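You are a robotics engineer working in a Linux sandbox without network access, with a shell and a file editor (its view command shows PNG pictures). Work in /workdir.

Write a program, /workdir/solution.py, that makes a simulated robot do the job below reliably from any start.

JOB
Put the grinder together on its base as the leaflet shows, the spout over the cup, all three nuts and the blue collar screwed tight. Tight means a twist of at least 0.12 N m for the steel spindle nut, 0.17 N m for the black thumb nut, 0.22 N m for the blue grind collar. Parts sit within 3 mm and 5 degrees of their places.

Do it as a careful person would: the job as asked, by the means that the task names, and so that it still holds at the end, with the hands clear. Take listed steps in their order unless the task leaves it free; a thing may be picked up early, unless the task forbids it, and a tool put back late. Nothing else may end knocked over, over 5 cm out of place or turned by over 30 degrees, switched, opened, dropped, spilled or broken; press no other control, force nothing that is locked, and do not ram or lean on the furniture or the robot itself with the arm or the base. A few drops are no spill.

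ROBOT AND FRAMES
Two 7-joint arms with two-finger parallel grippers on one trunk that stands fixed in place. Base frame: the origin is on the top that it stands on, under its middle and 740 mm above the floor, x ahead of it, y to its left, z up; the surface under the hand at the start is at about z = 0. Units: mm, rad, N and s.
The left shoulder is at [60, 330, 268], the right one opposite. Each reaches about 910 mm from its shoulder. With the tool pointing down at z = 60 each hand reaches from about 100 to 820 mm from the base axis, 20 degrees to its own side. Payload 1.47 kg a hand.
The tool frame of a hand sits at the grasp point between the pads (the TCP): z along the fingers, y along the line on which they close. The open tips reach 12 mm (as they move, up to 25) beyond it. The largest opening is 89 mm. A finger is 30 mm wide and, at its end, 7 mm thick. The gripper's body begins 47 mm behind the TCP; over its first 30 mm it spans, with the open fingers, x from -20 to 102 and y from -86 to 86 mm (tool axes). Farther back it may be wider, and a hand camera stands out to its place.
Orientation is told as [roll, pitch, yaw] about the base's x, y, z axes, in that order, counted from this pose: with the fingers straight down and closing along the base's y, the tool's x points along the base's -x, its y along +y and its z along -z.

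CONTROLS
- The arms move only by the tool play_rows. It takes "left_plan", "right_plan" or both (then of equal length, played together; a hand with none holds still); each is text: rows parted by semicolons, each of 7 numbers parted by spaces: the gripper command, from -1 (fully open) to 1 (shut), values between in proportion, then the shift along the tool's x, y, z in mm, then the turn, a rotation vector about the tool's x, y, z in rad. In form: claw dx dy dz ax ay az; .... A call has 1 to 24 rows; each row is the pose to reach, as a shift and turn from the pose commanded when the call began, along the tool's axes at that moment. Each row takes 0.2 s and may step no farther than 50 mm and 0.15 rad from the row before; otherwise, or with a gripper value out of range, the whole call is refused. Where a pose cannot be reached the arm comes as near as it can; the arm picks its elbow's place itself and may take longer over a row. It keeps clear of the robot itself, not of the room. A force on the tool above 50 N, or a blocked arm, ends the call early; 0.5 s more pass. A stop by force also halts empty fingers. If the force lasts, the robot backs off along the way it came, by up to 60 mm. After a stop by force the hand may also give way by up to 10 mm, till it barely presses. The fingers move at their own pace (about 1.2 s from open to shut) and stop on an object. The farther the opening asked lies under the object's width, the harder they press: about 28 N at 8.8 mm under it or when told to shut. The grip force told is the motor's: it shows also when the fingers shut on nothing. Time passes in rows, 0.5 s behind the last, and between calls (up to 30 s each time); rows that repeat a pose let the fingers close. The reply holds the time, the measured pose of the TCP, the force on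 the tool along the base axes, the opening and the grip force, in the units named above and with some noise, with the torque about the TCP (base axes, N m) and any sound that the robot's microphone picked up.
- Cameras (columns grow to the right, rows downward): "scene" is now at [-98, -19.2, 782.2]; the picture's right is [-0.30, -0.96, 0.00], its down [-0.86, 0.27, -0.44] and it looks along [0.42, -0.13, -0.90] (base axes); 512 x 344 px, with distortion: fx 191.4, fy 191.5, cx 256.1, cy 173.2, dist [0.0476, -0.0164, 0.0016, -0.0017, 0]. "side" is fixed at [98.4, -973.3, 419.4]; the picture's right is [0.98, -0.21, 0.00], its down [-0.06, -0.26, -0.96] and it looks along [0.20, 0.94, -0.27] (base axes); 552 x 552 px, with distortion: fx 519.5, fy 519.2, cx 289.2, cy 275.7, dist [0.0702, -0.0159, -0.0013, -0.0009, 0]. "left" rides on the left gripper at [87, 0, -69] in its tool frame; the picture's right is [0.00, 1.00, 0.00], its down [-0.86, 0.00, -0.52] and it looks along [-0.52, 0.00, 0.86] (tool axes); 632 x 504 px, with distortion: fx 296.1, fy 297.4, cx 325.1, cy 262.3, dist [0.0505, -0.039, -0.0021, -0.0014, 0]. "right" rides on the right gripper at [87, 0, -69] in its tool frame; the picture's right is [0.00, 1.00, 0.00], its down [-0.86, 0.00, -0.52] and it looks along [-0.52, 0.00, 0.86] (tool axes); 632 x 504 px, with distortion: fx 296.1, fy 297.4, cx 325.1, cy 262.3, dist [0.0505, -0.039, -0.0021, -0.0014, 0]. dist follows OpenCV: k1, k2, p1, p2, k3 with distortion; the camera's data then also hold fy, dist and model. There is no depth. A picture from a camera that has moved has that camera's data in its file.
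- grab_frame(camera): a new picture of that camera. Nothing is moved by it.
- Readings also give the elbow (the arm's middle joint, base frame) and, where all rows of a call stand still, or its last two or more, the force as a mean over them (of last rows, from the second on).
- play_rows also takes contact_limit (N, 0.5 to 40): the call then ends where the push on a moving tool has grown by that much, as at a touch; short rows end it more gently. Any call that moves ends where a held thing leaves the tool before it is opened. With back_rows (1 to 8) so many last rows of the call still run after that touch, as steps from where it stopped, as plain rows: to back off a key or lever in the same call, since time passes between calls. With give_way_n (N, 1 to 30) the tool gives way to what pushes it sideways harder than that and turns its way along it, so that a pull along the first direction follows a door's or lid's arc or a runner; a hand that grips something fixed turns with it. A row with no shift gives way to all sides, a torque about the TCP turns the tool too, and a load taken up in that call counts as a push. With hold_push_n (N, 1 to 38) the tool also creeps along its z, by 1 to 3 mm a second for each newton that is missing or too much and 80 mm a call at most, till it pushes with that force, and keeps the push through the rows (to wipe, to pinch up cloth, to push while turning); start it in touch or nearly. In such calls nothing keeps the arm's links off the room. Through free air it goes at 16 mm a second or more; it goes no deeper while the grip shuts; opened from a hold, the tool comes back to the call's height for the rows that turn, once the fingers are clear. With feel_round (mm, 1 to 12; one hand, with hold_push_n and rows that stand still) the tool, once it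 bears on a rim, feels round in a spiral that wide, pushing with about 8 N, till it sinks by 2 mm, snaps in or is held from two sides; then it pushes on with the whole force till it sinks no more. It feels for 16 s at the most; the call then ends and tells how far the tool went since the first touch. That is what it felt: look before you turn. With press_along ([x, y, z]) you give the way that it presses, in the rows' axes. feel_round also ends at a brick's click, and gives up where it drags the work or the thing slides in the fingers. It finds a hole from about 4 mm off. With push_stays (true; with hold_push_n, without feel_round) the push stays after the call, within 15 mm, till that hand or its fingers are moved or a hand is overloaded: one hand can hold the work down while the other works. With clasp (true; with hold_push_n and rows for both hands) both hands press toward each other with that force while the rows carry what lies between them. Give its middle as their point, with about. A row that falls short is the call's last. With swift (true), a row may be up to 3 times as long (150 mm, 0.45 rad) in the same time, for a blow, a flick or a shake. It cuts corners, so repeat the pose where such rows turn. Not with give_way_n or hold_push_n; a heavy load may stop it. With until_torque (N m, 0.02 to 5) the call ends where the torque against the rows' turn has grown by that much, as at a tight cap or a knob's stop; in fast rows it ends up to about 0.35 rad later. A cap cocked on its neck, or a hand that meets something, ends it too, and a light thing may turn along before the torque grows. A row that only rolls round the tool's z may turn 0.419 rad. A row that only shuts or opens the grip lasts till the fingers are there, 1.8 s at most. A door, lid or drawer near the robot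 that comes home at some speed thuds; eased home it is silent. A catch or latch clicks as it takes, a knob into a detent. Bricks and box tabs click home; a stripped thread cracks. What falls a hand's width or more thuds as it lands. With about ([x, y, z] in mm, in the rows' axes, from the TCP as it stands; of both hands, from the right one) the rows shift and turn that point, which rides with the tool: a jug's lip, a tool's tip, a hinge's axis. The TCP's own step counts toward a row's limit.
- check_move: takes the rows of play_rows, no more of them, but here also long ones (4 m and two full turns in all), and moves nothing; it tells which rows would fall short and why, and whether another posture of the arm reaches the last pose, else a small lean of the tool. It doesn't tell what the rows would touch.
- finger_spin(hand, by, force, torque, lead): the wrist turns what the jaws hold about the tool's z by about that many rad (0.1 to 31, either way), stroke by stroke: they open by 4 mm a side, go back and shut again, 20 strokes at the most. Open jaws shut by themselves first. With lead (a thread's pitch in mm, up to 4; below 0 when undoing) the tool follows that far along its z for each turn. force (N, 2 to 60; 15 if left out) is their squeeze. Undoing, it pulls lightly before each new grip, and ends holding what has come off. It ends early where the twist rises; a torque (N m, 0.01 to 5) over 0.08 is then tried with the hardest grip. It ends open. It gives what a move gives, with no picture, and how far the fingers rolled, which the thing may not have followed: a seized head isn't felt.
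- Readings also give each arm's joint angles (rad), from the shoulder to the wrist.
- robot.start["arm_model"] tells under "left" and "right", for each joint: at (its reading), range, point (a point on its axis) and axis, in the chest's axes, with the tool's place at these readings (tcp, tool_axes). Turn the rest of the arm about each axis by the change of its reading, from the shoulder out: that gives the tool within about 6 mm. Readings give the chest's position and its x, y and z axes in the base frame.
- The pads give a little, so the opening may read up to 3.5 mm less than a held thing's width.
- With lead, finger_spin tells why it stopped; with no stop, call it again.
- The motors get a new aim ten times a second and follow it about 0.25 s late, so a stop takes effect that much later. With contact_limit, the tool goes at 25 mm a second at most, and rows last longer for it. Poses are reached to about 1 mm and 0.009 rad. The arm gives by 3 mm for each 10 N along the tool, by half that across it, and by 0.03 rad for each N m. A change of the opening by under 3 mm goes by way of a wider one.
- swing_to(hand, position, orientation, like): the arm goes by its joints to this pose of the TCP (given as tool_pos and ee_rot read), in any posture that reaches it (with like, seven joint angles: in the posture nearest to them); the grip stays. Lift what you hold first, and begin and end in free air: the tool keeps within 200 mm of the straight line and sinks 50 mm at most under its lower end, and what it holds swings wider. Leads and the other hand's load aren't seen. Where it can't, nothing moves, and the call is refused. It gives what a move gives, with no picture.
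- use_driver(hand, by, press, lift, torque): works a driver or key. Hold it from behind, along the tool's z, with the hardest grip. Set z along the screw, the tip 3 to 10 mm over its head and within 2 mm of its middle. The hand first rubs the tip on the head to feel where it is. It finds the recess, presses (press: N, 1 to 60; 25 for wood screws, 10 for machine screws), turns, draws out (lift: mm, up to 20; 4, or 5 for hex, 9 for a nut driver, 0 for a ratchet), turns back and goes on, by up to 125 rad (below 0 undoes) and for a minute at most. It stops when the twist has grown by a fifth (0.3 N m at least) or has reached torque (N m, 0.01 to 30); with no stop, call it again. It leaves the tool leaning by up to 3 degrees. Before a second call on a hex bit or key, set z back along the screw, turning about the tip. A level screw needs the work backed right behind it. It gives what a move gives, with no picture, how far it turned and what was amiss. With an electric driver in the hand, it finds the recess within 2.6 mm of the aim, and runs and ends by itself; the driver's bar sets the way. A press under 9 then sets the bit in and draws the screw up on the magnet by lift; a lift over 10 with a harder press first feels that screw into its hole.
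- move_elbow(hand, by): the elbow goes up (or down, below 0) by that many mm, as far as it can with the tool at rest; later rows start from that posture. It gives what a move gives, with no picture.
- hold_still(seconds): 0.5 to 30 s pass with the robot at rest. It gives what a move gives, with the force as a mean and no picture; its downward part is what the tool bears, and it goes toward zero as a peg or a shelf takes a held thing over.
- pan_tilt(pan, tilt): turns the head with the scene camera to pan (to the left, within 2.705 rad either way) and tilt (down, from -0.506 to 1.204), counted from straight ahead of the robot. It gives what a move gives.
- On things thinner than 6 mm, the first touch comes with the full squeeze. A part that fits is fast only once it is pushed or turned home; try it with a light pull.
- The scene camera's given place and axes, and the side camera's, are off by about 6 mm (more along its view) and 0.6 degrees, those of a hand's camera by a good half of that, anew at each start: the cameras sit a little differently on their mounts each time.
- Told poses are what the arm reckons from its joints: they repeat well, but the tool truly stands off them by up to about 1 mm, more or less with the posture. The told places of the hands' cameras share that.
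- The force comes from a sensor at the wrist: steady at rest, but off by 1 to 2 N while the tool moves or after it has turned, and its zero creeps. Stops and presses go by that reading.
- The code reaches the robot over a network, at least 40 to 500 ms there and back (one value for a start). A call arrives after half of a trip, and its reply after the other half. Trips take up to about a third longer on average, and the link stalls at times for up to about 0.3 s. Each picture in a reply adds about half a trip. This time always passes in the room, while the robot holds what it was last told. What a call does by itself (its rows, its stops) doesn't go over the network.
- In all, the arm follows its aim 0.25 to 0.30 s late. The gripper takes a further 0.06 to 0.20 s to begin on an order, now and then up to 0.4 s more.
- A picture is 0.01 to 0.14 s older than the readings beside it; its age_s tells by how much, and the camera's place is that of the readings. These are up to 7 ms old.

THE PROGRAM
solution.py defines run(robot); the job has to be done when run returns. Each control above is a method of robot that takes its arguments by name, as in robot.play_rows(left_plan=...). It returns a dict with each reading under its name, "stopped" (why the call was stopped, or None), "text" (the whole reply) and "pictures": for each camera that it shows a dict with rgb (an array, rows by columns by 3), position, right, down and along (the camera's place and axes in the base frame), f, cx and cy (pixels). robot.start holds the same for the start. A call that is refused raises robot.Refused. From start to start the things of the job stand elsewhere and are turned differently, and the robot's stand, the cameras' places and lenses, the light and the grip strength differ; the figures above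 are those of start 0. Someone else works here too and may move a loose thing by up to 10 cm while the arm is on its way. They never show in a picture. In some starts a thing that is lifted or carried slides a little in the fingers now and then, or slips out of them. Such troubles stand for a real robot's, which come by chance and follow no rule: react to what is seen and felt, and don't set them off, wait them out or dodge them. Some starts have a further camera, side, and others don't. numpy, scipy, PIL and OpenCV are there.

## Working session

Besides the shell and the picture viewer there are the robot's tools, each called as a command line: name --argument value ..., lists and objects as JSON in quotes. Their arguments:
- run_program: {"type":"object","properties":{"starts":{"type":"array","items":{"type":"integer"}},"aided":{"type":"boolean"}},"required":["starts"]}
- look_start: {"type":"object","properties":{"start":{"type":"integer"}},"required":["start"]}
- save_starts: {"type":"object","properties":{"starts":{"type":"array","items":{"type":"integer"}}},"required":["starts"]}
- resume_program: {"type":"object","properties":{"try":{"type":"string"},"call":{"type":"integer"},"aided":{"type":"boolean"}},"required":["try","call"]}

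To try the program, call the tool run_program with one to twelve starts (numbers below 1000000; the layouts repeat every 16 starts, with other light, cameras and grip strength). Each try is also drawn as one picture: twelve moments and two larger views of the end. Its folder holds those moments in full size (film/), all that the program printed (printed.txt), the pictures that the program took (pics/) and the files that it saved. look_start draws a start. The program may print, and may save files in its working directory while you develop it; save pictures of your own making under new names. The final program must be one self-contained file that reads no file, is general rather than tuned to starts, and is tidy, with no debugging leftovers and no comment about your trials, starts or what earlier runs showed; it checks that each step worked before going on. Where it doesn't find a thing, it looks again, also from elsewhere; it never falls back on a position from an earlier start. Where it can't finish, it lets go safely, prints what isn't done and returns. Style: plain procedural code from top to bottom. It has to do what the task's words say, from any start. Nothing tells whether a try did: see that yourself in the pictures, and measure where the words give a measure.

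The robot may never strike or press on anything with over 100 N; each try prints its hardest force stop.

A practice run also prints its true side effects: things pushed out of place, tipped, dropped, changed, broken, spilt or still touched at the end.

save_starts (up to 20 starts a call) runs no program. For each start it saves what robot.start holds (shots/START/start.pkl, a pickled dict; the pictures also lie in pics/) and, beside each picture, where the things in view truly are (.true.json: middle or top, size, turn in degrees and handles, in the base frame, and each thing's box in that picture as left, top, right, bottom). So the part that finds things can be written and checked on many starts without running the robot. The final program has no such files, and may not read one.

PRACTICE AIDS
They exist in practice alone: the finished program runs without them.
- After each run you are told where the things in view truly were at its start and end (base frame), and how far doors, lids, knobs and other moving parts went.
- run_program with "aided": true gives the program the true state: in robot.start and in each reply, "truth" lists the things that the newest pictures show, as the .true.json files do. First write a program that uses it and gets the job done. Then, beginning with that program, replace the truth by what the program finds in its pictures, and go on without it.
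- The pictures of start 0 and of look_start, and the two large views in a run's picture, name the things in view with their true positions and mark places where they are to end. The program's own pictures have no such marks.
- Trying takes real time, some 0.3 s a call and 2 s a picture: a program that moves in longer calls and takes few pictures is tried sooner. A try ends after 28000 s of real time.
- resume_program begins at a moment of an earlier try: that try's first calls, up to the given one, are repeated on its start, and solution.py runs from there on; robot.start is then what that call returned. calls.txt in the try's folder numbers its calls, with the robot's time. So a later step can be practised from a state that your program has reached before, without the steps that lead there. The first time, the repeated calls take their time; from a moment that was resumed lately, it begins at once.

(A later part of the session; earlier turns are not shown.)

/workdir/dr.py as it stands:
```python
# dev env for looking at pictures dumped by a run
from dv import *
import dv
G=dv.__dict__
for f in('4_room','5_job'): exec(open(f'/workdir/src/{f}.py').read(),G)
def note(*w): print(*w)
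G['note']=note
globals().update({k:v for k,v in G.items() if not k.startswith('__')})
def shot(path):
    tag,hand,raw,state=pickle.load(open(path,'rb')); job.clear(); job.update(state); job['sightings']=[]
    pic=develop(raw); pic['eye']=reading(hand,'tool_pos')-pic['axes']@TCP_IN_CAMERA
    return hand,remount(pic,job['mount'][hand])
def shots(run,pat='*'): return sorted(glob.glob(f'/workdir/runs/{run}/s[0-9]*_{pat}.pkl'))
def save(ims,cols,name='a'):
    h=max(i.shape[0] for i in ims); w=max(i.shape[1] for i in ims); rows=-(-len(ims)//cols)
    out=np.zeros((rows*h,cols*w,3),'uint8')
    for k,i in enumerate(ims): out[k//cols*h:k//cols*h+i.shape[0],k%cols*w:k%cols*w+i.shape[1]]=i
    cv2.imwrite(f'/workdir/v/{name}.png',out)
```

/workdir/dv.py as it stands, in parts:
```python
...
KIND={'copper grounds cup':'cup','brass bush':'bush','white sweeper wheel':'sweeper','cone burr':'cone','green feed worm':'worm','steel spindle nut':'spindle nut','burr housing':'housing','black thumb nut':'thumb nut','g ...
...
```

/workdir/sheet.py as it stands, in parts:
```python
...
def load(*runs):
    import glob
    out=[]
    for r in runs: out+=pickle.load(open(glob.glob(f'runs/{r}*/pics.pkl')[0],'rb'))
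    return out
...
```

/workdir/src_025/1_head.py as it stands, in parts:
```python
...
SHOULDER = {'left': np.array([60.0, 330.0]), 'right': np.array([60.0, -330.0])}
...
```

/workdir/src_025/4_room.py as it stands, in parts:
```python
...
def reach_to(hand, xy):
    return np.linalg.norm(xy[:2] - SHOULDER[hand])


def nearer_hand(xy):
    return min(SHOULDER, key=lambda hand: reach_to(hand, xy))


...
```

```bash
cd /workdir; sed -n 330,709p src/5_job.py; cat src/9_dev.py; cat x_foot.py
```

```text
        else:
            seen = [place for place in places_of(kind, 0.7) if any(place is sighting[2] for sighting in fresh)]
            pose = min(seen, key=lambda place: apart(kind, place, near), default=None)
            if pose is not None and apart(kind, pose, near) > 8:
                near = middle(kind, pose)[:2]
                continue
        grip = None if pose is None else first_in_reach(hand, grips_for(hand, kind, pose))
        if grip is not None:
            note('  grip', kind, hand, 'r', round(reach_to(hand, pose)), 'roll', round(wrap(grip[3] - bearing(hand, pose)), 1), 'tilt', grip[4], 'room', round(clearance(hand_points(grip, opening_for(kind, pose, grip[3])), obstacles(middle(kind, pose)[:2]))))  # dev
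            return hand, pose, grip
        job['misses'].append((kind, near, 0.6))
        forget(near, 20)
        look_over(near)
    raise RuntimeError(f'the {kind} could not be made out or reached')


def load_pose():
    """Where the part in the fingers is, by the arm's readings."""
    load = job['load']
    position, axes = tool_now(load['hand'])
    foot = position + axes @ load['foot']
    return upright(foot, foot[2], stance_now(load['hand'])[3] + load['turned'])


def load_stance(xy, z, yaw, tilt=0.0):
    """The stance that puts the foot of the part in the fingers at this place."""
    stance = np.array([*xy, z, yaw, tilt])
    stance[:3] -= tool_axes(stance) @ job['load']['foot']
    return stance


def pattern(pic, pixels):
    """The fine run of the edges at each set of pixels, as unit vectors that can be compared."""
    field = edge_field(pic['image'], pic['grain'])
    values = sample(dict(image=field - cv2.GaussianBlur(field, (0, 0), 5)), pixels).reshape(len(pixels), -1)
    return values / np.linalg.norm(values, axis=1, keepdims=True)


def follow_slide(pic):
    """Measure how far the held part has slid since it was gripped. Returns whether it is still held well."""
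    load = job['load']
    likeness = pattern(pic, load['pixels']) @ load['pattern']
    slide = SLIDES[likeness.argmax()]
    note('  slid', slide, round(likeness.max(), 2), 'next', round(likeness[abs(SLIDES - slide) > 2].max(), 2), reading(load['hand'], 'finger_gap'))  # dev
    if likeness.max() < 0.13:
        return False
    load['foot'] = load['gripped'] + slide * load['down']
    return height_of(load['kind']) - GRIP[load['kind']][1] - slide > 2.5


def holding():
    return -8 < reading(job['load']['hand'], 'finger_gap') - job['load']['width'] < 5


def grasp(hand, kind, pose, grip):
    """Come down on a part and shut the fingers. Returns whether it is in them."""
    width = hold_on(kind, pose, grip[3])[0]
    job['opening'][hand] = opening = opening_for(kind, pose, grip[3])
    depth = tip_length(width) - ((hull(kind, pose) - grip[:3]) @ tool_axes(grip)[:, 2]).min()
    descend(hand, drawn_back(grip, depth + 10))
    for _ in range(2):
        if 2.5 < np.linalg.norm((stance_now(hand) - grip)[:3]) < depth + 20:
            lower(hand, grip)
    slack = [2, 2, 0, 0, 0, 0.05 * (kind == 'housing' or toppled(pose))]
    seen, quality = fit_part([picture(hand, 'low ' + kind)], kind, pose, slack, (6, 4, 2, 2))
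    position, axes = tool_now(hand)
    note('  low', (pose[:3] - position) @ axes, 'dz', round(position[2] - grip[2], 1), 'shift', (seen - pose)[:3] @ axes, round(quality, 2))  # dev
    there = quality > 0.6 * sure_merit(kind) and np.linalg.norm((seen - pose)[:2]) < 4
    if position[2] > grip[2] + 2 + 3 * toppled(pose) or not (there or toppled(pose)):
        return False
    set_fingers(hand, 0)
    gap = reading(hand, 'finger_gap')
    if toppled(pose) and gap > 3:
        width = gap + 2
    if not -8 < gap - width < 5:
        note('  gap', gap)  # dev
        set_fingers(hand, opening)
        job['misses'].append((kind, middle(kind, pose)[:2], 0.85))
        return False
    pic = picture(hand, 'shut ' + kind)
    position, axes = tool_now(hand)
    foot = (pose[:3] - position) @ axes * (1, toppled(pose), 1)
    seen, quality = fit_part([pic], kind, np.r_[position + axes @ foot, pose[3:]], slack, (4, 3, 2, 1.5))
    note('  shut', reading(hand, 'finger_gap'), foot, 'shift', (seen[:3] - position) @ axes - foot, round((seen[5] - pose[5]) * 57.3, 1), round(quality, 2))  # dev
    shift = (seen[:3] - position) @ axes - foot
    foot[0] += shift[0] * (1.6 < abs(shift[0]) < 4)
    pixels = project(pic, to_world(seen, skin(kind, to_local(seen, pic['eye']))) - SLIDES[:, None, None] * (0, 0, 1))
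    job['load'] = dict(hand=hand, kind=kind, width=width, taken=pose, level=level_tilt(kind, pose, grip),
                       foot=foot, gripped=foot, shape=(hull(kind, pose) - pose[:3]) @ axes, down=-axes[2],
                       turned=seen[5] - stance_now(hand)[3], pixels=np.float32(pixels),
                       pattern=pattern(pic, pixels[SLIDES == 0])[0])
    forget(middle(kind, pose)[:2], radius_of(kind) + 10)
    job['loose'].remove(kind)
    return True


def release():
    width = job['load']['width']
    set_fingers(job['load']['hand'], min(width + (5 if width < 15 else 12), OPEN))


def let_go():
    release()
    job['load'] = None


def free_places(hand, tilt):
    """Stances at this tilt that stand the part in the fingers on a free piece of the table, the best first."""
    now, around, options = stance_now(hand), obstacles(), []
    rolled = wrap(now[3] - bearing(hand, now))
    for spot in to_world(job['base'], with_z(grid((-50, 0), 400, 30), 0)).reshape(-1, 3):
        if -230 < behind_base(spot) < 130 and spot[0] > 100 and reach_to(hand, spot) < 520:
            for roll in (0, -1.2, 1.2, -2, 2, -2.9, 2.9) if tilt else (0,):
                stance = load_stance(spot[:2], 0, bearing(hand, spot) + roll, tilt)
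                if reach_to(nearer_hand(spot), spot) > 260 and 230 < wrist_reach(hand, stance) < 600:
                    points = np.concatenate([hand_points(stance, job['load']['width'] + 12), load_points(stance)])
                    lift = np.array([0, 0, -points[:, 2].min()])
                    room = min(clearance(points + lift, around), clearance(load_points(stance), around) - 15,
                               (points[:, 2] + lift[2] - leaflet_height(points)).min())
                    effort = 0.03 * np.linalg.norm(spot[:2] - now[:2]) + 2 * abs(roll - rolled)
                    options.append((min(room, 18) - effort, at_height(stance, stance[2] + lift[2])))
    return ranked(options)


def set_down():
    """Stand the part in the fingers on the table, as nearly upright as the hand can turn it."""
    hand = job['load']['hand']
    stances = free_places(hand, within_tilts(job['load']['level'] or 0))
    for _ in range(3):
        stance = first_in_reach(hand, stances)
        if stance is None or not holding():
            break
        travel(hand, at_height(stance, headroom(hand, stance)))
        for _ in range(2):
            if holding() and stance_now(hand)[2] > stance[2] + 2:
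                lower(hand, at_height(stance, stance[2] - 1))
        note('  set down', stance, stance_now(hand) - stance, reading(hand, 'finger_gap'))  # dev
        if stance_now(hand)[2] < stance[2] + 15:
            break
        stances = [other for other in stances if np.linalg.norm((other - stance)[:2]) > 70]
    give_up_load()


def give_up_load():
    """Open the fingers and count the part as loose again. One that has left them is looked for along its way."""
    kind, taken, held = job['load']['kind'], job['load']['taken'], holding()
    xy = load_points(stance_now(job['load']['hand'])).mean(0)[:2]
    let_go()
    job['loose'].append(kind)
    if toppled(taken) or not held:
        job['fallen'].add(kind)
    if held:
        job['sightings'].append((1.0, kind, upright(xy, 0, taken[5])))
    else:
        note('  LOST', kind, 'between', taken[:2], xy)  # dev
        job['sightings'] = [(merit, name, pose) for merit, name, pose in job['sightings']
                            if name != kind or (kind == 'thumb nut' and merit > sure_merit(kind))]
        for share in (0.2, 0.8):
            look_over(taken[:2] + share * (xy - taken[:2]))


def pick_up(kind):
    for _ in range(10):
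        hand, pose, grip = approach(kind)
        if not grasp(hand, kind, pose, grip):
            job['failed_grips'].append(grip)
            continue
        job['failed_grips'].clear()
        if grip[4] == 0 and not toppled(pose):
            return hand
        set_down()
    raise RuntimeError(f'the {kind} could not be picked up')


# ---------------------------------------------------------------- fitting on

def seat_xy(seat):
    return to_world(job['base'], (*seat, 0))[:2]


def work_yaw(kind):
    """The camera points to the back of the base, but away from the box where the cup goes in."""
    return job['base'][5] + np.pi * (kind == 'cup')


def look_at_base(hand, kind, seat, tag):
    """A picture from above a seat in which the base has been measured, or None if the load was lost on the way."""
    for _ in range(3):
        stance = look_stance(hand, seat_xy(seat), work_yaw(kind), 215)
        if job['load'] and kind != 'cup':
            stance[:2] = seat_xy(seat)
            stance[2] = max(215, headroom(hand, stance))
        travel(hand, stance)
        if job['load'] and not holding():
            return None
        pic = picture(hand, tag + kind)
        if fit_base(pic):
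            return pic
        find_base(hand)
    raise RuntimeError('the base cannot be measured')


def fitted_offset(pic, kind, seat, z):
    """How far a picture shows a fitted part from its seat, and how clearly."""
    expected = upright(seat_xy(seat), z, job['base'][5])
    pose, quality = fit_part([pic], kind, expected, [1.5, 1.5, 0, 0, 0, 0.03 * (kind == 'housing')], (4, 3, 2, 1.5))
    return pose[:2] - expected[:2], quality


def insert(hand, xy, yaw, entry, rest):
    """Lower the held part onto its seat, feeling for the way in if it catches. Returns whether it rests there."""
    kind = job['load']['kind']
    travel(hand, load_stance(xy, entry + 6, yaw))
    if not (holding() and follow_slide(picture(hand, 'above ' + kind))):
        return False
    for _ in range(3):
        if np.linalg.norm(load_pose()[:2] - xy) > 0.3:
            follow(hand, [load_stance(xy, entry + 3, yaw)])
    note('  above', load_pose()[:2] - xy, wrap(stance_now(hand)[3] - yaw) * 57.3)  # dev
    for attempt in range(4):
        if attempt == 2:
            stay(hand, hold_push_n=8, feel_round=4)
            xy = load_pose()[:2]
        else:
            lower(hand, load_stance(xy, rest - 1.5, yaw), 4 + attempt)
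        note('  insert', attempt, load_pose()[:3] - (*xy, rest), reading(hand, 'force'))  # dev
        if load_pose()[2] > rest + 2 and holding():
            follow_slide(picture(hand, 'caught ' + kind))
        if load_pose()[2] < rest + 2 or not holding():
            return holding()
    return False


def regain(hand, xy, rest):
    """Feel for a part that has left the fingers right over its seat. Returns whether it is held again there."""
    if np.linalg.norm(load_pose()[:2] - xy) > 6:
        return False
    job['load']['foot'] = job['load']['gripped']
    release()
    stance = load_stance(xy, rest, stance_now(hand)[3])
    follow(hand, [at_height(stance, stance_now(hand)[2])])
    lower(hand, stance)
    set_fingers(hand, 0)
    note('  regain', load_pose()[:3] - (*xy, rest), reading(hand, 'finger_gap'))  # dev
    return load_pose()[2] < rest + 2 and holding()


def twist_borne(hand, kind, enough):
    """Turn a nut on in small steps with the hardest grip. Returns the highest twist felt, stopping at enough."""
    zero, twist = reading(hand, 'torque')[2], 0.0
    set_fingers(hand, 0)
    felt = []  # dev
    for _ in range(24):
        play(hand, 2 * [(0, 0, 0, 0, 0, 0.004 + 18 / GRIP[kind][0] ** 2)])
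        twist = max(twist, reading(hand, 'torque')[2] - zero)
        felt.append(round(reading(hand, 'torque')[2] - zero, 2))  # dev
        if twist >= enough:
            break
    set_fingers(hand, GRIP[kind][0] + 10)
    note('  twist', felt, 'zero', zero, reading(hand, 'torque')[2])  # dev
    return twist


def screw_home(hand, kind):
    pitch, home, wanted = THREAD[kind]
    start, rolled = load_pose(), 0.0
    needed = 2 * np.pi * (start[2] - home) / pitch
    for _ in range(8):
        reply = command('finger_spin', hand=hand, by=float(np.clip(needed + 8 - rolled, 6, 31)), force=20,
                        torque=1.4 * wanted, lead=pitch)
        rolled += abs(reply.get('fingers rolled', 0))
        job['opening'][hand] = GRIP[kind][0] + 10
        note('  spin', reply.get('fingers rolled'), reply.get('strokes'), 'foot', load_pose()[:3] - start[:3], 'left', needed - rolled, stance_now(hand)[4], reading(hand, 'joint angles'))  # dev
        if 'nothing' in (reply['stopped'] or ''):
            raise RuntimeError(f'the {kind} has not taken its thread')
        roll = -INWARD[hand] * reading(hand, 'joint angles')[6]
        follow(hand, [load_stance(start[:2], np.interp(rolled, (0, needed), (start[2], home)),
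                                  stance_now(hand)[3] + max(-1.8 - roll, 0))])
        if reply['stopped']:
            twist = twist_borne(hand, kind, 1.2 * wanted)
            if twist >= 1.2 * wanted:
                print(f'the {kind} bears a twist of {twist:.2f} N m')
                return
        if rolled > needed + 25:
            break
    raise RuntimeError(f'the {kind} does not come tight')


def aim_at(pic, seat, host):
    """The place of a seat. One inside a fitted part lies where the picture shows that part."""
    if not host:
        return seat_xy(seat)
    offset, quality = fitted_offset(pic, *next(part for part in job['fitted'] if part[0] == host))
    note('  host', offset, round(quality, 2))  # dev
    return seat_xy(seat) + 0.8 * offset * (quality > 0.6 * sure_merit(host))


def bring_to_seat(kind, seat, entry, rest, host):
    """Fetch a part and lower it onto its seat. Returns the hand that still holds it there."""
    for _ in range(8):
        hand = job['load']['hand'] if job['load'] else pick_up(kind)
        pic = look_at_base(hand, kind, (0, 0), 'over ')
        if pic is None:
            seated = False
        elif follow_slide(pic):
            yaw = job['base'][5] - job['load']['turned'] if kind == 'housing' else work_yaw(kind)
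            seated = insert(hand, aim_at(pic, seat, host), yaw, entry, rest)
        else:
            note('  SLID')  # dev
            set_down()
            continue
        if seated or not holding() and regain(hand, seat_xy(seat), rest):
            return hand
        if not holding():
            give_up_load()
    raise RuntimeError(f'the {kind} does not go onto its seat')


def fit_on(kind, seat, entry, rest, host):
    note('STEP', kind)  # dev
    hand = bring_to_seat(kind, seat, entry, rest, host)
    try:
        if kind in THREAD:
            screw_home(hand, kind)
            rest = THREAD[kind][1]
    finally:
        let_go()
        job['fitted'].append((kind, seat, rest))
    offset, quality = fitted_offset(look_at_base(hand, kind, seat, 'placed '), kind, seat, rest)
    note('  placed', offset, round(quality, 2))  # dev
    if np.linalg.norm(offset) > 3 or quality < 0.5 * sure_merit(kind):
        raise RuntimeError(f'the {kind} is not seen on its seat')


# ---------------------------------------------------------------- the job

def get_ready():
    """Find the base, calibrate both hand cameras on it and survey the table."""
    job['base'] = find_base_roughly()
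    if not swing('left', parking('left')):
        park('left')
    swing('right', high_stance('right', bearing('right', job['base']), 320))
    for hand in ('right', 'left'):
        take_turn(hand)
        for _ in range(3):
            find_base(hand)
            if calibrate(hand):
                break
        else:
            raise RuntimeError(f'the {hand} camera cannot be calibrated')
        for stance in views(hand, SURVEY):
            look_round(hand, stance)
    note('stock', [(kind, pose[:2].round().tolist(), round(next(m for m, k, p in job['sightings'] if p is pose), 2)) for kind, pose in loose_parts()])  # dev


def withdraw():
    if job['load']:
        set_down()
    for hand in sorted(SHOULDER, key=lambda hand: np.linalg.norm(stance_now(hand)[:2] - job['base'][:2])):
        park(hand)


def run(robot):
    job.update(robot=robot, readings=robot.start, base=None, load=None, loose=[step[0] for step in STEPS],
               fitted=[], fallen=set(), sightings=[], misses=[], failed_grips=[],
               opening=dict.fromkeys(SHOULDER, OPEN), mount={hand: np.zeros(6) for hand in SHOULDER})
    done = 0
    try:
        get_ready()
        for step in STEPS[:LAST]:
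            fit_on(*step)
            done += 1
        print('the grinder is put together')
    except (RuntimeError, robot.Refused) as trouble:
        print(f'stopped: {trouble}; not done:', ', '.join(step[0] for step in STEPS[done:]))
    try:
        if job['base'] is not None:
            withdraw()
    except (RuntimeError, robot.Refused) as trouble:
        print('the hands could not be withdrawn:', trouble)


import pickle, time
np.set_printoptions(precision=2, suppress=True, linewidth=250, legacy='1.25')
T0 = time.time()


def note(*words):
    print(f"[{job['readings']['clock']:.0f}]", *words, file=open("notes.txt", "a"), flush=True)


def keep(tag, hand, raw):
    job['shots'] = job.get('shots', 0) + 1
    state = {k: v for k, v in job.items() if k not in ('robot', 'readings', 'sightings')}
    if state['load']: state['load'] = {k: v for k, v in state['load'].items() if k not in ('pixels', 'pattern')}
    state['readings'] = {k: v for k, v in job['readings'].items() if k not in ('pictures', 'arm_model')}
    pickle.dump((tag, hand, dict(raw), state), open(f"s{job['shots']:03d}_{tag.replace(' ', '_')}.pkl", 'wb'))

def run(robot):
    tag, hand, raw, state = pickle.load(open('/workdir/runs/025_start52/s046_shut_cone.pkl', 'rb'))
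    job.update(state); job.update(robot=robot, readings=robot.start, sightings=[], shots=0)
    start = stance_now(hand)
    def tell(w): print(w, (stance_now(hand) - start).round(2), reading(hand, 'force'), reading(hand, 'finger_gap'), reading(hand, 'joint angles'), [l[:150] for l in job['readings']['text'].split('\n') if 'reach' in l or 'allow' in l])
    out = np.r_[unit(start[3] + np.pi), 0, 0, 0]; up = np.array([0, 0, 1, 0, 0])
    for name, goals in (('out10', [start + 10 * out]), ('out20', [start + 20 * out]), ('out30', [start + 30 * out]), ('out40', [start + 40 * out + 4 * up]), ('back25', [drawn_back(start, 25)]), ('back40', [drawn_back(start, 40)])):
        print(name, command('check_move', **plan_text(hand, moves_to(hand, goals)))['text'][:200])
    s = play(hand, moves_to(hand, 2 * [start + 40 * out + 3 * up])); tell(f'out 40 {s}')
    picture(hand, 'out')
    s = play(hand, moves_to(hand, 2 * [start + 60 * out + 20 * up])); tell(f'out 60 {s}')
    picture(hand, 'end')
```

```bash
cd /workdir; cat t_moved.py; python3 t_moved.py; cat runs/025_start49/notes.txt | sed -n '/STEP spindle nut/,$p' | cut -c1-260 | head -60
```

```text
from dr import *
import re,json
NAME={v:k for k,v in KIND.items()}
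def layout(s):
    T={}
    for f in glob.glob(f'shots/{s%16}/pics/*.true.json'):
        d=json.load(open(f)); d=d if isinstance(d,list) else d.get('things',d.get('truth'))
        for t in d: T[(t['name'],round(t['centre'][0]/20),round(t['centre'][1]/20))]=t
    return list(T.values())
n=0
for run in sorted(glob.glob('runs/01[5-9]_*')+glob.glob('runs/02[0125]_*')):
    if not os.path.exists(run+'/notes.txt'): continue
    txt=open(run+'/notes.txt').read()
    if 'STEP' not in txt or 'DROP' in txt: continue
    s=int(run.split('start')[1].split('_')[0]); T=layout(s); near=None; lost=set(); seen=set(); ev=[]
    for l in txt.split('\n'):
        m=re.search(r'close \[\s*(\S+)\s+(\S+)\s*\]',l)
        if m: near=np.array([float(m[1]),float(m[2])])
        m=re.search(r'LOST (.*) between',l)
        if m: lost.add(m[1]); ev.append('LOST '+m[1])
        m=re.search(r'set down',l)
        if m: lost.add(kind)
        m=re.search(r'grip (.*) (left|right) r (\d+)',l)
        if m:
            kind=m[1]; C=[np.array(t['centre'][:2]) for t in T if t['name']==NAME[kind]]
            if kind in lost or not C or near is None: continue
            c=min(C,key=lambda c:np.linalg.norm(c-near)); d=np.linalg.norm(c-near)
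            if d>28 and kind not in seen: seen.add(kind); ev.append(f'{kind} moved {d:.0f} r {reach_to(m[2],c):.0f}->{m[3]}')
    n+=1; print(run[5:],txt.count('STEP'),ev)
022_start32 15 []
022_start33 3 ['LOST sweeper']
022_start34 15 []
022_start36 15 []
022_start37 15 []
022_start38 15 []
022_start39 15 []
022_start41 15 ['LOST cup']
022_start43 15 []
022_start44 10 ['LOST ring']
022_start45 15 []
022_start62 15 ['LOST spindle nut', 'LOST spindle nut', 'LOST hopper', 'LOST guard']
025_start48 15 []
025_start49 6 ['LOST sweeper']
025_start50 15 ['hopper moved 77 r 262->299']
025_start51 15 ['housing moved 56 r 410->414']
025_start52 4 ['cone moved 71 r 135->67', 'LOST cone']
025_start53 15 ['ring moved 80 r 298->235']
025_start55 15 ['LOST cup', 'LOST cup']
025_start57 15 ['seal moved 77 r 230->294']
025_start59 15 ['cup moved 80 r 389->382']
025_start60 15 []
025_start61 15 ['sweeper moved 52 r 459->496']
025_start63 15 []
[450] STEP spindle nut
[453]   close [ 109.56 -221.79] [(0.72, 'spindle nut', [-0.0, 0.2], 0, 0), (0.29, 'spindle nut', [15.7, -11.8], 0, 0), (0.28, 'spindle nut', [27.6, -4.1], 0, 0), (0.27, 'spindle nut', [-32.3, -36.4], 0, 0)]
[453]   grip spindle nut right r 119 roll -0.8 tilt -0.45 room 16
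[462]   low [12.77 -0.09 29.48] dz 0.1 shift [ 0.3   0.17 -0.14] 0.17
[465]   close [ 109.56 -221.55] [(0.25, 'spindle nut', [132.4, 2.5], 0, 0), (0.25, 'spindle nut', [104.9, 82.8], 0, 0), (0.25, 'spindle nut', [101.7, 114.2], 0, 0), (0.24, 'spindle nut', [-30.0, -15.6], 0, 0)]
[472]   close [  43.34 -256.71] [(0.73, 'spindle nut', [0.8, 0.9], 0, 0), (0.33, 'spindle nut', [-62.9, -76.0], 0, 0), (0.23, 'spindle nut', [96.8, -108.4], 0, 0), (0.22, 'hopper', [10.7, 4.6], 0, 0)]
[472]   check [  44.06 -249.05   36.21    1.58   -0.6 ] right hand would fall short: row 11 (row 11: the arm would meet the robot's body; short by 8.0 mm and 0.0 rad; no clear posture reaches the last pose from here)
[472]   check [  40.27 -250.26   36.21    2.18   -0.6 ] right hand would fall short: row 8, 9 (row 8: the arm would meet the robot's body; short by 22.0 mm and 0.0 rad; no clear posture reaches the last pose from here)
[472]   check [  35.53 -241.82   29.97   -1.02    1.1 ] right hand would fall short: row 6, 7, 8, 9, 10, 14, 15, 16, 17, 18 (row 6: joint 2, 4 at its end (1 is at the shoulder); short by 6.0 mm and 0.07 rad; no clear posture reaches the last pose from here
[472]   check [  37.42 -244.88   33.39   -1.02    0.9 ] right hand would fall short: row 8, 14, 15, 16, 17, 18 (row 8: joint 2, 4 at its end (1 is at the shoulder); short by 19.0 mm and 0.244 rad; no clear posture reaches the last pose from here; it does w
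[472]   check [  45.8  -243.08   33.39    4.58    0.9 ] right hand would fall short: row 11, 12 (row 11: joint 1, 7 at its end (1 is at the shoulder); short by 30.0 mm and 0.0 rad; no clear posture reaches the last pose from here; it does with the tool tur
[472]   check [  49.45 -240.28   29.97    4.38    1.1 ] right hand would fall short: row 12 (row 12: the arm would meet the robot's body; short by 11.0 mm and 0.0 rad; no clear posture reaches the last pose from here; it does with the tool turned by [-0.03
[472]   check [  29.16 -249.11   29.97   -0.42    1.1 ] right hand would fall short: row 5, 6, 7, 8, 9, 10, 11, 12, 13, 14, 15 (row 5: the arm would meet the robot's body; short by 12.0 mm and 0.122 rad; no clear posture reaches the last pose from here)
[481]   close [  43.37 -256.13] [(0.44, 'spindle nut', [0.8, 0.6], 0, 0), (0.24, 'spindle nut', [100.9, -103.3], 0, 0), (0.23, 'spindle nut', [80.3, 16.8], 0, 0), (0.2, 'hopper', [11.6, 4.9], 0, 0)]
[481]   check [  44.11 -248.83   36.21    1.58   -0.6 ] right hand would fall short: row 11 (row 11: the arm would meet the robot's body; short by 8.0 mm and 0.0 rad; no clear posture reaches the last pose from here; it does with the tool turned by [0.0, -
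[481]   check [  40.33 -250.04   36.21    2.18   -0.6 ] right hand would fall short: row 7, 8 (row 7: the arm would meet the robot's body; short by 19.0 mm and 0.0 rad; no clear posture reaches the last pose from here)
[481]   check [  35.59 -241.6    29.97   -1.02    1.1 ] right hand would fall short: row 6, 7, 8, 9, 10, 14, 15, 16, 17, 18 (row 6: joint 2, 4 at its end (1 is at the shoulder); short by 5.0 mm and 0.052 rad; no clear posture reaches the last pose from her
[481]   check [  37.47 -244.65   33.39   -1.02    0.9 ] right hand would fall short: row 14, 15, 16, 17, 18 (row 14: joint 1, 4 at its end (1 is at the shoulder); short by 8.0 mm and 4.067 rad; no clear posture reaches the last pose from here; it does with
[481]   check [  45.86 -242.87   33.39    4.58    0.9 ] right hand would fall short: row 11, 12 (row 11: joint 1, 7 at its end (1 is at the shoulder); short by 30.0 mm and 0.0 rad; no clear posture reaches the last pose from here; it does with the tool tur
[481]   check [  49.51 -240.07   29.97    4.38    1.1 ] right hand would fall short: row 12 (row 12: the arm would meet the robot's body; short by 10.0 mm and 0.0 rad; no clear posture reaches the last pose from here; it does with the tool turned by [-0.03
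[481]   check [  29.21 -248.88   29.97   -0.42    1.1 ] right hand would fall short: row 5, 6, 7, 8, 9, 10, 11, 12, 13, 14, 15 (row 5: the arm would meet the robot's body; short by 12.0 mm and 0.122 rad; no clear posture reaches the last pose from here)
[491]   close [626.53 -24.92] [(0.42, 'spindle nut', [-136.9, 99.3], 0, 0), (0.23, 'spindle nut', [-109.7, 130.8], 0, 0), (0.22, 'spindle nut', [-37.8, -37.7], 0, 0)]
[507]   straighten [-1.03 -1.13 -0.97  2.96 -0.91  1.24 -0.34] [-1.83 -0.81 -0.04  2.91 -0.04  1.04 -1.  ]
[508]   close [ 43.36 543.35] [(0.25, 'spindle nut', [-0.6, 47.3], 0, 0), (0.23, 'spindle nut', [-11.6, 6.9], 0, 0)]
[518]   straighten [-1.5  -0.91  0.48  2.36  0.37  1.62 -0.47] [-0.67 -0.76 -0.02  2.38 -0.01  1.52  0.02]
[521]   close [ 480.94 -323.02] [(0.28, 'spindle nut', [-34.6, 13.2], 0, 0), (0.26, 'spindle nut', [-54.4, 22.2], 0, 0), (0.24, 'spindle nut', [-31.3, 29.5], 0, 0)]
[528]   close [584.21 -32.06] [(0.39, 'spindle nut', [-94.3, 106.1], 0, 0)]
[544]   straighten [-1.2  -0.79 -0.75  2.93 -0.63  0.95 -0.49] [-1.8  -0.76 -0.04  2.88 -0.04  1.02 -0.94]
[545]   close [ 28.23 609.78] [(0.27, 'spindle nut', [13.7, -1.3], 0, 0), (0.23, 'spindle nut', [18.5, -17.7], 0, 0), (0.22, 'spindle nut', [-2.4, -24.2], 0, 0)]
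[555]   straighten [-1.13 -1.09  0.55  2.77  0.48  1.41 -0.5 ] [-0.43 -0.87 -0.01  2.78 -0.01  1.23  0.01]
[556]   close [195.81 393.4 ] [(0.25, 'spindle nut', [-46.7, 30.1], 0, 0), (0.23, 'spindle nut', [45.4, -16.5], 0, 0), (0.23, 'spindle nut', [89.0, -126.8], 0, 0), (0.22, 'spindle nut', [17.5, 2.4], 0, 0)]
[562]   close [152.97 314.09] [(0.3, 'spindle nut', [-23.4, 71.9], 0, 0), (0.29, 'spindle nut', [-33.7, 76.1], 0, 0), (0.25, 'spindle nut', [122.9, -29.8], 0, 0), (0.24, 'spindle nut', [54.3, -84.4], 0, 0)]
[565]   close [129.53 385.95] [(0.29, 'spindle nut', [23.4, -1.5], 0, 0), (0.28, 'spindle nut', [34.8, -42.7], 0, 0), (0.26, 'spindle nut', [-36.6, 40.1], 0, 0), (0.26, 'spindle nut', [27.8, 16.9], 0, 0)]
[567]   close [152.9  384.43] [(0.26, 'spindle nut', [-33.1, 22.6], 0, 0), (0.26, 'spindle nut', [-4.2, -67.4], 0, 0), (0.25, 'spindle nut', [-22.6, 138.9], 0, 0), (0.25, 'spindle nut', [-112.4, 109.8], 0, 0)]
[577]   straighten [-0.98 -0.88 -0.65  3.01 -0.59  0.98 -0.35] [-1.5  -0.81 -0.01  2.91 -0.01  1.04 -0.78]
[578]   close [112.1  538.31] [(0.3, 'spindle nut', [2.6, 53.8], 0, 0), (0.22, 'spindle nut', [-57.5, 42.7], 0, 0)]
[580]   close [114.68 592.07] [(0.26, 'spindle nut', [-1.8, 2.7], 0, 0)]
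[593]   straighten [-1.5  -0.21  1.53  2.43  0.32  0.75  0.88] [ 0.   -0.1   0.04  2.38  0.    0.87  1.11]
[594]   close [495.32 365.28] []
[606]   straighten [-0.76 -0.8  -0.95  2.85 -0.77  0.98 -0.38] [-1.52 -0.65 -0.1   2.82 -0.07  0.97 -0.9 ]
[608]   close [ 91.43 633.38] [(0.27, 'spindle nut', [4.7, -8.7], 0, 0), (0.27, 'spindle nut', [-37.0, -20.6], 0, 0), (0.26, 'spindle nut', [-36.6, -55.4], 0, 0), (0.22, 'spindle nut', [-90.9, 40.1], 0, 0)]
[614]   close [ 73.42 659.96] [(0.25, 'spindle nut', [8.5, -10.7], 0, 0), (0.24, 'spindle nut', [-36.4, -35.9], 0, 0), (0.24, 'spindle nut', [-11.7, -80.0], 0, 0), (0.23, 'spindle nut', [-4.1, -63.4], 0, 0)]
[621]   close [ 57.74 681.46] [(0.26, 'spindle nut', [-7.7, -111.7], 0, 0), (0.26, 'spindle nut', [-44.3, -64.2], 0, 0), (0.24, 'spindle nut', [-6.9, -94.2], 0, 0), (0.24, 'spindle nut', [-36.9, -90.5], 0, 0)]
[629]   close [266.86 677.55] [(0.26, 'spindle nut', [-23.9, -21.6], 0, 0), (0.23, 'spindle nut', [-92.4, 22.2], 0, 0)]
[636]   close [181.12 661.78] [(0.23, 'spindle nut', [-12.2, -15.2], 0, 0), (0.22, 'spindle nut', [-36.3, -1.5], 0, 0)]
```

```bash
cd /workdir; cat runs/025_start52/notes.txt | sed -n '/STEP cone/,$p' | cut -c1-260 | head -40; cat dr.py; ls runs/025_start49 | head -120 | tr '\n' ' '
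```

```text
[205] STEP cone
[208]   close [ 194.99 -303.97] [(0.74, 'cone', [-1.8, 1.1], 0, 0), (0.63, 'spindle nut', [-4.9, 1.4], 0, 0), (0.34, 'cone', [13.1, -6.1], 0, 0), (0.33, 'spindle nut', [11.4, -0.2], 0, 0)]
[208]   grip cone right r 136 roll 0.2 tilt -0.3 room 18
[216]   low [ 9.83  0.41 26.16] dz -0.5 shift [ 1.48 -0.77 -0.45] 0.23
[219]   close [ 193.17 -302.85] [(0.26, 'cone', [113.0, 132.2], 0, 0)]
[224]   close [ 121.12 -302.  ] [(0.69, 'cone', [-0.7, -0.1], 0, 0), (0.64, 'spindle nut', [-3.0, -2.2], 0, 0), (0.33, 'spindle nut', [10.1, 6.0], 0, 0), (0.29, 'housing', [21.7, 11.1], 0, 0)]
[224]   check [ 126.33 -299.39   33.41    0.43   -0.6 ] right hand would fall short: row 6, 7 (row 6: the arm would meet the robot's body; short by 9.0 mm and 0.0 rad; no clear posture reaches the last pose from here)
[224]   check [ 135.8  -297.52   27.3     3.43    1.1 ] right hand would fall short: row 16 (row 16: the arm would meet the robot's body; short by 14.0 mm and 0.0 rad; no clear posture reaches the last pose from here; it does with the tool turned by [-0.22
[224]   grip cone right r 67 roll -3.0 tilt 1.1 room 11
[239]   low [-16.41   0.14  27.06] dz 1.9 shift [ 0.47 -1.05  0.91] 0.45
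[242]   shut 29.2 [-12.35  -0.    30.64] shift [0.9  0.2  1.73] 0.0 0.49
[244]   stop play_rows stopped in row 3 (right hand): the force on the tool passed its limit at 50 N (the readings are from after the stop); the commanded pose is now the me
[244]   set down [165.47   0.83  25.05  -1.65   1.1 ] [ -19.77 -286.33    2.85    5.37   -0.03] 0.0
[245]   LOST cone between [ 120.42 -302.12] [ 127.94 -296.9 ]
[250]   straighten [-1.17 -1.03  1.96  2.6   0.69  1.6   2.36] [ 0.25 -0.83  0.24  2.9   0.2   1.06  2.88]
[264]   close [ 118.7  -300.83] [(0.74, 'cone', [0.3, -0.3], 0, 0), (0.56, 'cone', [10.0, -157.8], 19, 131), (0.38, 'cone', [120.0, -42.0], 16, 85), (0.3, 'cone', [94.7, -138.7], 19, 124)]
[272]   straighten [ 1.49 -1.25 -0.63  2.62 -0.6   1.68 -0.83] [ 0.47 -0.88 -0.01  2.66 -0.01  1.36 -1.56]
[283]   straighten [-0.43 -1.16  0.57  2.64  0.52  1.59  0.95] [ 0.42 -0.88  0.03  2.66  0.02  1.36  1.55]
[284]   examined 0.67 [ 118.02 -302.38    7.89] lean 0 lowest -1.1
[284]   check [ 123.9  -299.58   33.41    0.44   -0.6 ] right hand would fall short: row 15, 16 (row 15: the arm would meet the robot's body; short by 12.0 mm and 0.0 rad; no clear posture reaches the last pose from here)
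[284]   check [ 133.34 -297.6    27.3     3.44    1.1 ] right hand would fall short: row 6, 7, 8, 9, 10, 16 (row 6: joint 2, 4 at its end (1 is at the shoulder); short by 13.0 mm and 0.244 rad; no clear posture reaches the last pose from here)
[284]   check [ 131.4  -293.5    27.3    -2.56    1.1 ] right hand would fall short: row 17 (row 17: the arm would meet the robot's body; short by 5.0 mm and 0.0 rad; no clear posture reaches the last pose from here; it does with the tool turned by [-0.297
[284]   check [ 129.96 -298.65   30.66    3.44    0.9 ] right hand would fall short: row 7, 10, 15, 16 (row 7: joint 2, 4 at its end (1 is at the shoulder); short by 16.0 mm and 0.314 rad; no clear posture reaches the last pose from here)
[284]   check [ 128.44 -295.46   30.66   -2.56    0.9 ] right hand would fall short: row 16 (row 16: the arm would meet the robot's body; short by 11.0 mm and 0.0 rad; no clear posture reaches the last pose from here)
[299]   straighten [-0.05 -1.25 -0.65  2.65 -0.62  1.66  0.74] [-1.05 -0.88 -0.02  2.68 -0.02  1.34  0.02]
[300]   close [ 128.74 -458.68] [(0.54, 'cone', [-50.1, 23.1], 15, 86), (0.52, 'cone', [107.7, -136.3], 16, 86), (0.46, 'cone', [118.4, 43.5], 11, 57)]
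[308]   straighten [-0.75 -1.   -0.67  2.92 -0.6   1.18 -1.7 ] [-1.32 -0.79 -0.08  2.94 -0.07  0.99 -2.13]
[319]   straighten [-2.16 -1.09  0.49  2.61  0.42  1.56  0.42] [-1.43 -0.87  0.02  2.61  0.02  1.41  0.93]
[320]   examined 0.35 [  68.76 -420.13   11.83] lean 98 lowest -2.4
[334]   straighten [-0.51 -0.4   0.71  2.74  0.38  0.76  0.64] [ 0.1  -0.44  0.07  2.69  0.03  0.89  0.9 ]
[335]   close [ 412.13 -318.73] [(0.7, 'spindle nut', [0.5, -3.0], 0, 0), (0.51, 'cone', [1.0, -3.0], 0, 0), (0.45, 'cone', [-121.2, -16.3], 16, 89), (0.24, 'hopper', [-2.2, -3.1], 0, 0)]
[348]   examined 0.48 [ 413.24 -321.15    3.35] lean 0 lowest -5.7
[365]   straighten [ 0.07 -0.44  0.55  2.59  0.28  0.96  2.76] [ 0.5  -0.45  0.12  2.5   0.06  1.09  2.93]
[366]   close [ 291.08 -169.54] [(0.48, 'cone', [137.8, -75.6], 90, 46)]
[379]   straighten [ 1.09 -0.57 -0.52  2.82 -0.36  0.86  0.09] [ 0.69 -0.58 -0.08  2.79 -0.06  0.94 -0.13]
[380]   examined 0.26 [ 284.73 -173.39   14.9 ] lean 110 lowest 2.9
[395]   straighten [-0.48 -1.11 -0.5   2.34 -0.46  1.83  0.69] [-1.51 -0.83 -0.02  2.37 -0.02  1.61  0.02]
[396]   close [  62.5  -407.18] [(0.36, 'cone', [116.7, -164.7], 19, 123), (0.36, 'cone', [50.8, -103.9], 11, 71), (0.33, 'cone', [-78.4, 70.0], 0, 0), (0.27, 'cone', [-42.3, -89.0], 16, 94)]
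[408]   straighten [-0.75 -1.08 -0.87  2.95 -0.81  1.21 -2.5 ] [-1.33 -0.8  -0.22  2.93 -0.18  1.01 -2.99]
[409]   examined 0.49 [  44.95 -417.     17.03] lean 72 lowest -0.5
# dev env for looking at pictures dumped by a run
from dv import *
import dv
G=dv.__dict__
for f in('4_room','5_job'): exec(open(f'/workdir/src/{f}.py').read(),G)
def note(*w): print(*w)
G['note']=note
globals().update({k:v for k,v in G.items() if not k.startswith('__')})
def shot(path):
    tag,hand,raw,state=pickle.load(open(path,'rb')); job.clear(); job.update(state); job['sightings']=[]
    pic=develop(raw); pic['eye']=reading(hand,'tool_pos')-pic['axes']@TCP_IN_CAMERA
    return hand,remount(pic,job['mount'][hand])
def shots(run,pat='*'): return sorted(glob.glob(f'/workdir/runs/{run}/s[0-9]*_{pat}.pkl'))
def save(ims,cols,name='a'):
    h=max(i.shape[0] for i in ims); w=max(i.shape[1] for i in ims); rows=-(-len(ims)//cols)
    out=np.zeros((rows*h,cols*w,3),'uint8')
    for k,i in enumerate(ims): out[k//cols*h:k//cols*h+i.shape[0],k%cols*w:k%cols*w+i.shape[1]]=i
    cv2.imwrite(f'/workdir/v/{name}.png',out)
calls.txt film film.png notes.txt pics printed.txt replies.txt s001_findbase.pkl s002_cal.pkl s003_cal.pkl s004_cal.pkl s005_cal.pkl s006_survey.pkl s007_survey.pkl s008_survey.pkl s009_survey.pkl s010_findbase.pkl s011_cal.pkl s012_cal.pkl s013_cal.pkl s014_cal.pkl s015_survey.pkl s016_survey.pkl s017_survey.pkl s018_survey.pkl s019_close_cup.pkl s020_low_cup.pkl s021_shut_cup.pkl s022_over_cup.pkl s023_above_cup.pkl s024_placed_cup.pkl s025_close_bush.pkl s026_low_bush.pkl s027_shut_bush.pkl s028_over_bush.pkl s029_above_bush.pkl s030_caught_bush.pkl s031_placed_bush.pkl s032_close_sweeper.pkl s033_low_sweeper.pkl s034_close_sweeper.pkl s035_low_sweeper.pkl s036_shut_sweeper.pkl s037_survey.pkl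 s038_survey.pkl s039_close_sweeper.pkl s040_close_sweeper.pkl s041_close_sweeper.pkl s042_survey.pkl s043_close_sweeper.pkl s044_close_sweeper.pkl s045_close_sweeper.pkl s046_low_sweeper.pkl s047_close_sweeper.pkl s048_close_sweeper.pkl s049_close_sweeper.pkl s050_low_sweeper.pkl s051_shut_sweeper.pkl s052_close_sweeper.pkl s053_close_sweeper.pkl s054_close_sweeper.pkl s055_low_sweeper.pkl s056_shut_sweeper.pkl s057_over_sweeper.pkl s058_above_sweeper.pkl s059_placed_sweeper.pkl s060_close_cone.pkl s061_low_cone.pkl s062_shut_cone.pkl s063_over_cone.pkl s064_above_cone.pkl s065_placed_cone.pkl s066_close_worm.pkl s067_low_worm.pkl s068_shut_worm.pkl s069_close_worm.pkl s070_low_worm.pkl s071_shut_worm.pkl s072_over_worm.pkl s073_above_worm.pkl s074_placed_worm.pkl s075_close_spindle_nut.pkl s076_low_spindle_nut.pkl s077_close_spindle_nut.pkl s078_survey.pkl s079_close_spindle_nut.pkl s080_survey.pkl s081_close_spindle_nut.pkl s082_survey.pkl s083_close_spindle_nut.pkl s084_survey.pkl s085_close_spindle_nut.pkl s086_survey.pkl s087_close_spindle_nut.pkl s088_survey.pkl s089_close_spindle_nut.pkl s090_survey.pkl s091_close_spindle_nut.pkl s092_survey.pkl s093_close_spindle_nut.pkl s094_survey.pkl s095_close_spindle_nut.pkl s096_close_spindle_nut.pkl s097_close_spindle_nut.pkl s098_survey.pkl s099_close_spindle_nut.pkl s100_close_spindle_nut.pkl s101_survey.pkl s102_close_spindle_nut.pkl s103_survey.pkl s104_close_spindle_nut.pkl s105_survey.pkl s106_close_spindle_nut.pkl s107_survey.pkl s108_close_spindle_nut.pkl s109_survey.pkl s110_close_spindle_nut.pkl s111_survey.pkl s112_close_spindle_nut.pkl s113_survey.pkl 
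```

```bash
cd /workdir; cat > t_near.py <<'E'
from dr import *
import json
def layout(s):
    T={}
    for f in glob.glob(f'shots/{s%16}/pics/*.true.json'):
        d=json.load(open(f)); d=d if isinstance(d,list) else d.get('things',d.get('truth'))
        for t in d: T[(t['name'],round(t['centre'][0]/20),round(t['centre'][1]/20))]=t
    return [t for t in T.values() if t['name'] in KIND]
rng=np.random.default_rng(0); R=[];P=[]
for s in range(16):
    T=layout(s); rs=[]
    for t in T:
        c=np.array(t['centre'][:2]); r=reach_to(nearer_hand(c),c); rs.append((round(r),KIND[t['name']],c.round().tolist()))
        a=rng.uniform(0,6.283,400); d=rng.uniform(50,85,400); q=c+np.c_[np.cos(a),np.sin(a)]*d[:,None]
        R+=[np.min([np.linalg.norm(q-S,axis=1) for S in SHOULDER.values()],0)]; P+=[q]
    print(s,len(T),sorted(rs)[:3])
R=np.concatenate(R);P=np.concatenate(P)
for lo,hi in((0,55),(55,64),(64,70),(70,80),(80,90),(90,100),(100,112)): print(lo,hi,((R>=lo)&(R<hi)).mean().round(4))
print('x<60',(P[:,0]<60).mean(),'near trunk',[(np.linalg.norm(P,axis=1)<r).mean() for r in(80,120,160)])
E
python3 t_near.py
```

```text
0 15 [(155, 'lid', [32.0, -178.0]), (167, 'hopper', [226.0, -349.0]), (175, 'thumb nut', [126.0, -168.0])]
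1 15 [(118, 'spindle nut', [110.0, -223.0]), (139, 'worm', [197.0, -354.0]), (155, 'sweeper', [192.0, -248.0])]
2 15 [(151, 'lid', [143.0, 204.0]), (198, 'bush', [114.0, 140.0]), (199, 'sweeper', [21.0, 135.0])]
3 15 [(105, 'bush', [71.0, 226.0]), (125, 'seal', [184.0, 315.0]), (180, 'ring', [134.0, 166.0])]
4 15 [(135, 'cone', [192.0, -304.0]), (146, 'bush', [127.0, -200.0]), (185, 'thumb nut', [183.0, -192.0])]
5 15 [(119, 'sweeper', [177.0, -308.0]), (161, 'guard', [115.0, 179.0]), (170, 'thumb nut', [230.0, 336.0])]
6 15 [(104, 'worm', [157.0, -292.0]), (131, 'ring', [183.0, 284.0]), (158, 'bush', [218.0, -325.0])]
7 15 [(145, 'lid', [160.0, -435.0]), (175, 'thumb nut', [208.0, 237.0]), (183, 'cup', [241.0, -303.0])]
8 15 [(191, 'collar', [89.0, -141.0]), (202, 'cup', [183.0, 170.0]), (214, 'cone', [271.0, -296.0])]
9 15 [(162, 'cup', [221.0, 344.0]), (192, 'cone', [170.0, -173.0]), (212, 'thumb nut', [267.0, 283.0])]
10 15 [(123, 'thumb nut', [183.0, 335.0]), (160, 'cup', [195.0, 416.0]), (166, 'cone', [63.0, -164.0])]
11 15 [(176, 'hopper', [166.0, -470.0]), (192, 'bush', [192.0, -190.0]), (192, 'spindle nut', [247.0, -372.0])]
12 15 [(114, 'guard', [25.0, 221.0]), (125, 'spindle nut', [185.0, -324.0]), (172, 'lid', [184.0, -449.0])]
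13 15 [(137, 'hopper', [145.0, -437.0]), (154, 'ring', [71.0, 176.0]), (224, 'guard', [280.0, 289.0])]
14 15 [(73, 'bush', [55.0, -403.0]), (103, 'worm', [117.0, -244.0]), (186, 'spindle nut', [134.0, -159.0])]
15 15 [(150, 'bush', [210.0, -340.0]), (176, 'lid', [148.0, -178.0]), (180, 'worm', [233.0, -281.0])]
0 55 0.0044
55 64 0.0029
64 70 0.002
70 80 0.0042
80 90 0.0053
90 100 0.0071
100 112 0.0116
x<60 0.03229166666666667 near trunk [np.float64(0.006083333333333333), np.float64(0.02528125), np.float64(0.06247916666666667)]
```

```bash
cd /workdir; grep -n "grip bush" -A6 runs/022_start62/notes.txt | cut -c1-220; cat > t_v.py <<'E'
from dr import *
ims=[]
for p in ['runs/025_start52/s044_close_cone.pkl','runs/025_start52/s045_low_cone.pkl','runs/025_start49/s079_close_spindle_nut.pkl',shots('022_start62','close_bush')[0]]:
    tag,hand,raw,state=pickle.load(open(p,'rb')); ims.append(cv2.cvtColor(raw['rgb'],cv2.COLOR_RGB2BGR))
save(ims,2)
E
python3 t_v.py
```

```text
30:[224]   grip bush right r 74 roll 3.0 tilt 1.1 room 19
31-[236]   low [-17.66   0.29  27.28] dz 2.4 shift [0.11 0.12 0.22] 0.61
32-[242]   straighten [-0.26 -1.68 -1.88  2.53 -0.92  2.07 -1.97] [-1.38 -0.82 -0.32  2.93 -0.27  1.02 -2.81]
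33-[249]   close [(0.63, 'bush', [0.9, 0.4], 0, 0)]
34-[249]   check [  55.26 -409.79   34.22   -1.63   -0.6 ] right hand would fall short: row 7 (row 7: the arm would meet the robot's body; short by 7.0 mm and 0.0 rad; no clear posture reaches the last pose from here; it
35-[249]   check [  53.11 -415.63   31.39    1.37    0.9 ] right hand would fall short: row 16 (row 16: the arm would meet the robot's body; short by 6.0 mm and 0.0 rad; no clear posture reaches the last pose from here; 
36:[249]   grip bush right r 73 roll 3.0 tilt 1.3 room 18
37-[260]   stop play_rows stopped in row 2 (right hand): the force on the tool changed by as much as was asked; the commanded pose now lies on the row's line, as far along as t
38-[261]   stop play_rows stopped in row 2 (right hand): the force on the tool changed by as much as was asked; the commanded pose now lies on the row's line, as far along as t
39-[261]   low [-17.66   0.41  47.1 ] dz 8.0 shift [-0.2  -0.94 -0.68] 0.63
40-[273]   straighten [-2.67 -1.14  0.53  2.42  0.48  1.78 -0.69] [-1.59 -0.85 -0.03  2.45 -0.02  1.54  0.03]
41-[274]   close [(0.7, 'bush', [-0.6, -0.2], 0, 0)]
42-[274]   check [  54.66 -410.03   34.22   -1.64   -0.6 ] right hand would fall short: row 7 (row 7: the arm would meet the robot's body; short by 6.0 mm and 0.0 rad; no clear posture reaches the last pose from here; it
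--
50:[274]   grip bush right r 73 roll 3.0 tilt 1.1 room 18
51-[289]   low [-17.21   0.7   27.22] dz 1.9 shift [ 0.01 -0.4   0.03] 0.61
52-[292]   shut 19.3 [-17.12   0.    27.17] shift [-0.05  0.19 -0.11] 0.0 0.68
53-[302]   stop play_rows stopped in row 15 (right hand): the force on the tool changed by as much as was asked; the commanded pose now lies on the row's line, as far along as 
54-[302]   set down [ 311.59 -480.69   27.63    2.37    1.1 ] [ 0.21 -1.01 -0.33 -0.   -0.  ] 19.3
55-[309]   straighten [ 1.58 -1.18 -2.08  1.85 -0.5   1.81 -2.42] [-0.36 -0.54 -0.18  2.75 -0.12  0.93 -2.81]
56-[318]   straighten [-0.87 -0.8   0.42  3.02  0.38  0.91 -0.28] [-0.52 -0.81 -0.01  2.91 -0.01  1.05  0.  ]
--
58:[320]   grip bush right r 278 roll 0.0 tilt 0.0 room 16
59-[325]   low [-0.04 -0.03 26.5 ] dz -0.5 shift [ 0.6 -0.1 -0. ] 0.46
60-[328]   shut 20.0 [-0.09 -0.   26.6 ] shift [ 0.35 -0.34 -0.  ] 0.0 0.53
61-[332]   base [ 0.76 -1.02  0.01] 0.93
62-[332]   slid 0.0 0.6 next 0.22 20.0
63-[334]   slid -0.25 0.64 next 0.15 20.0
64-[338]   above [-0.06 -0.52] 0.06971284165691762
```

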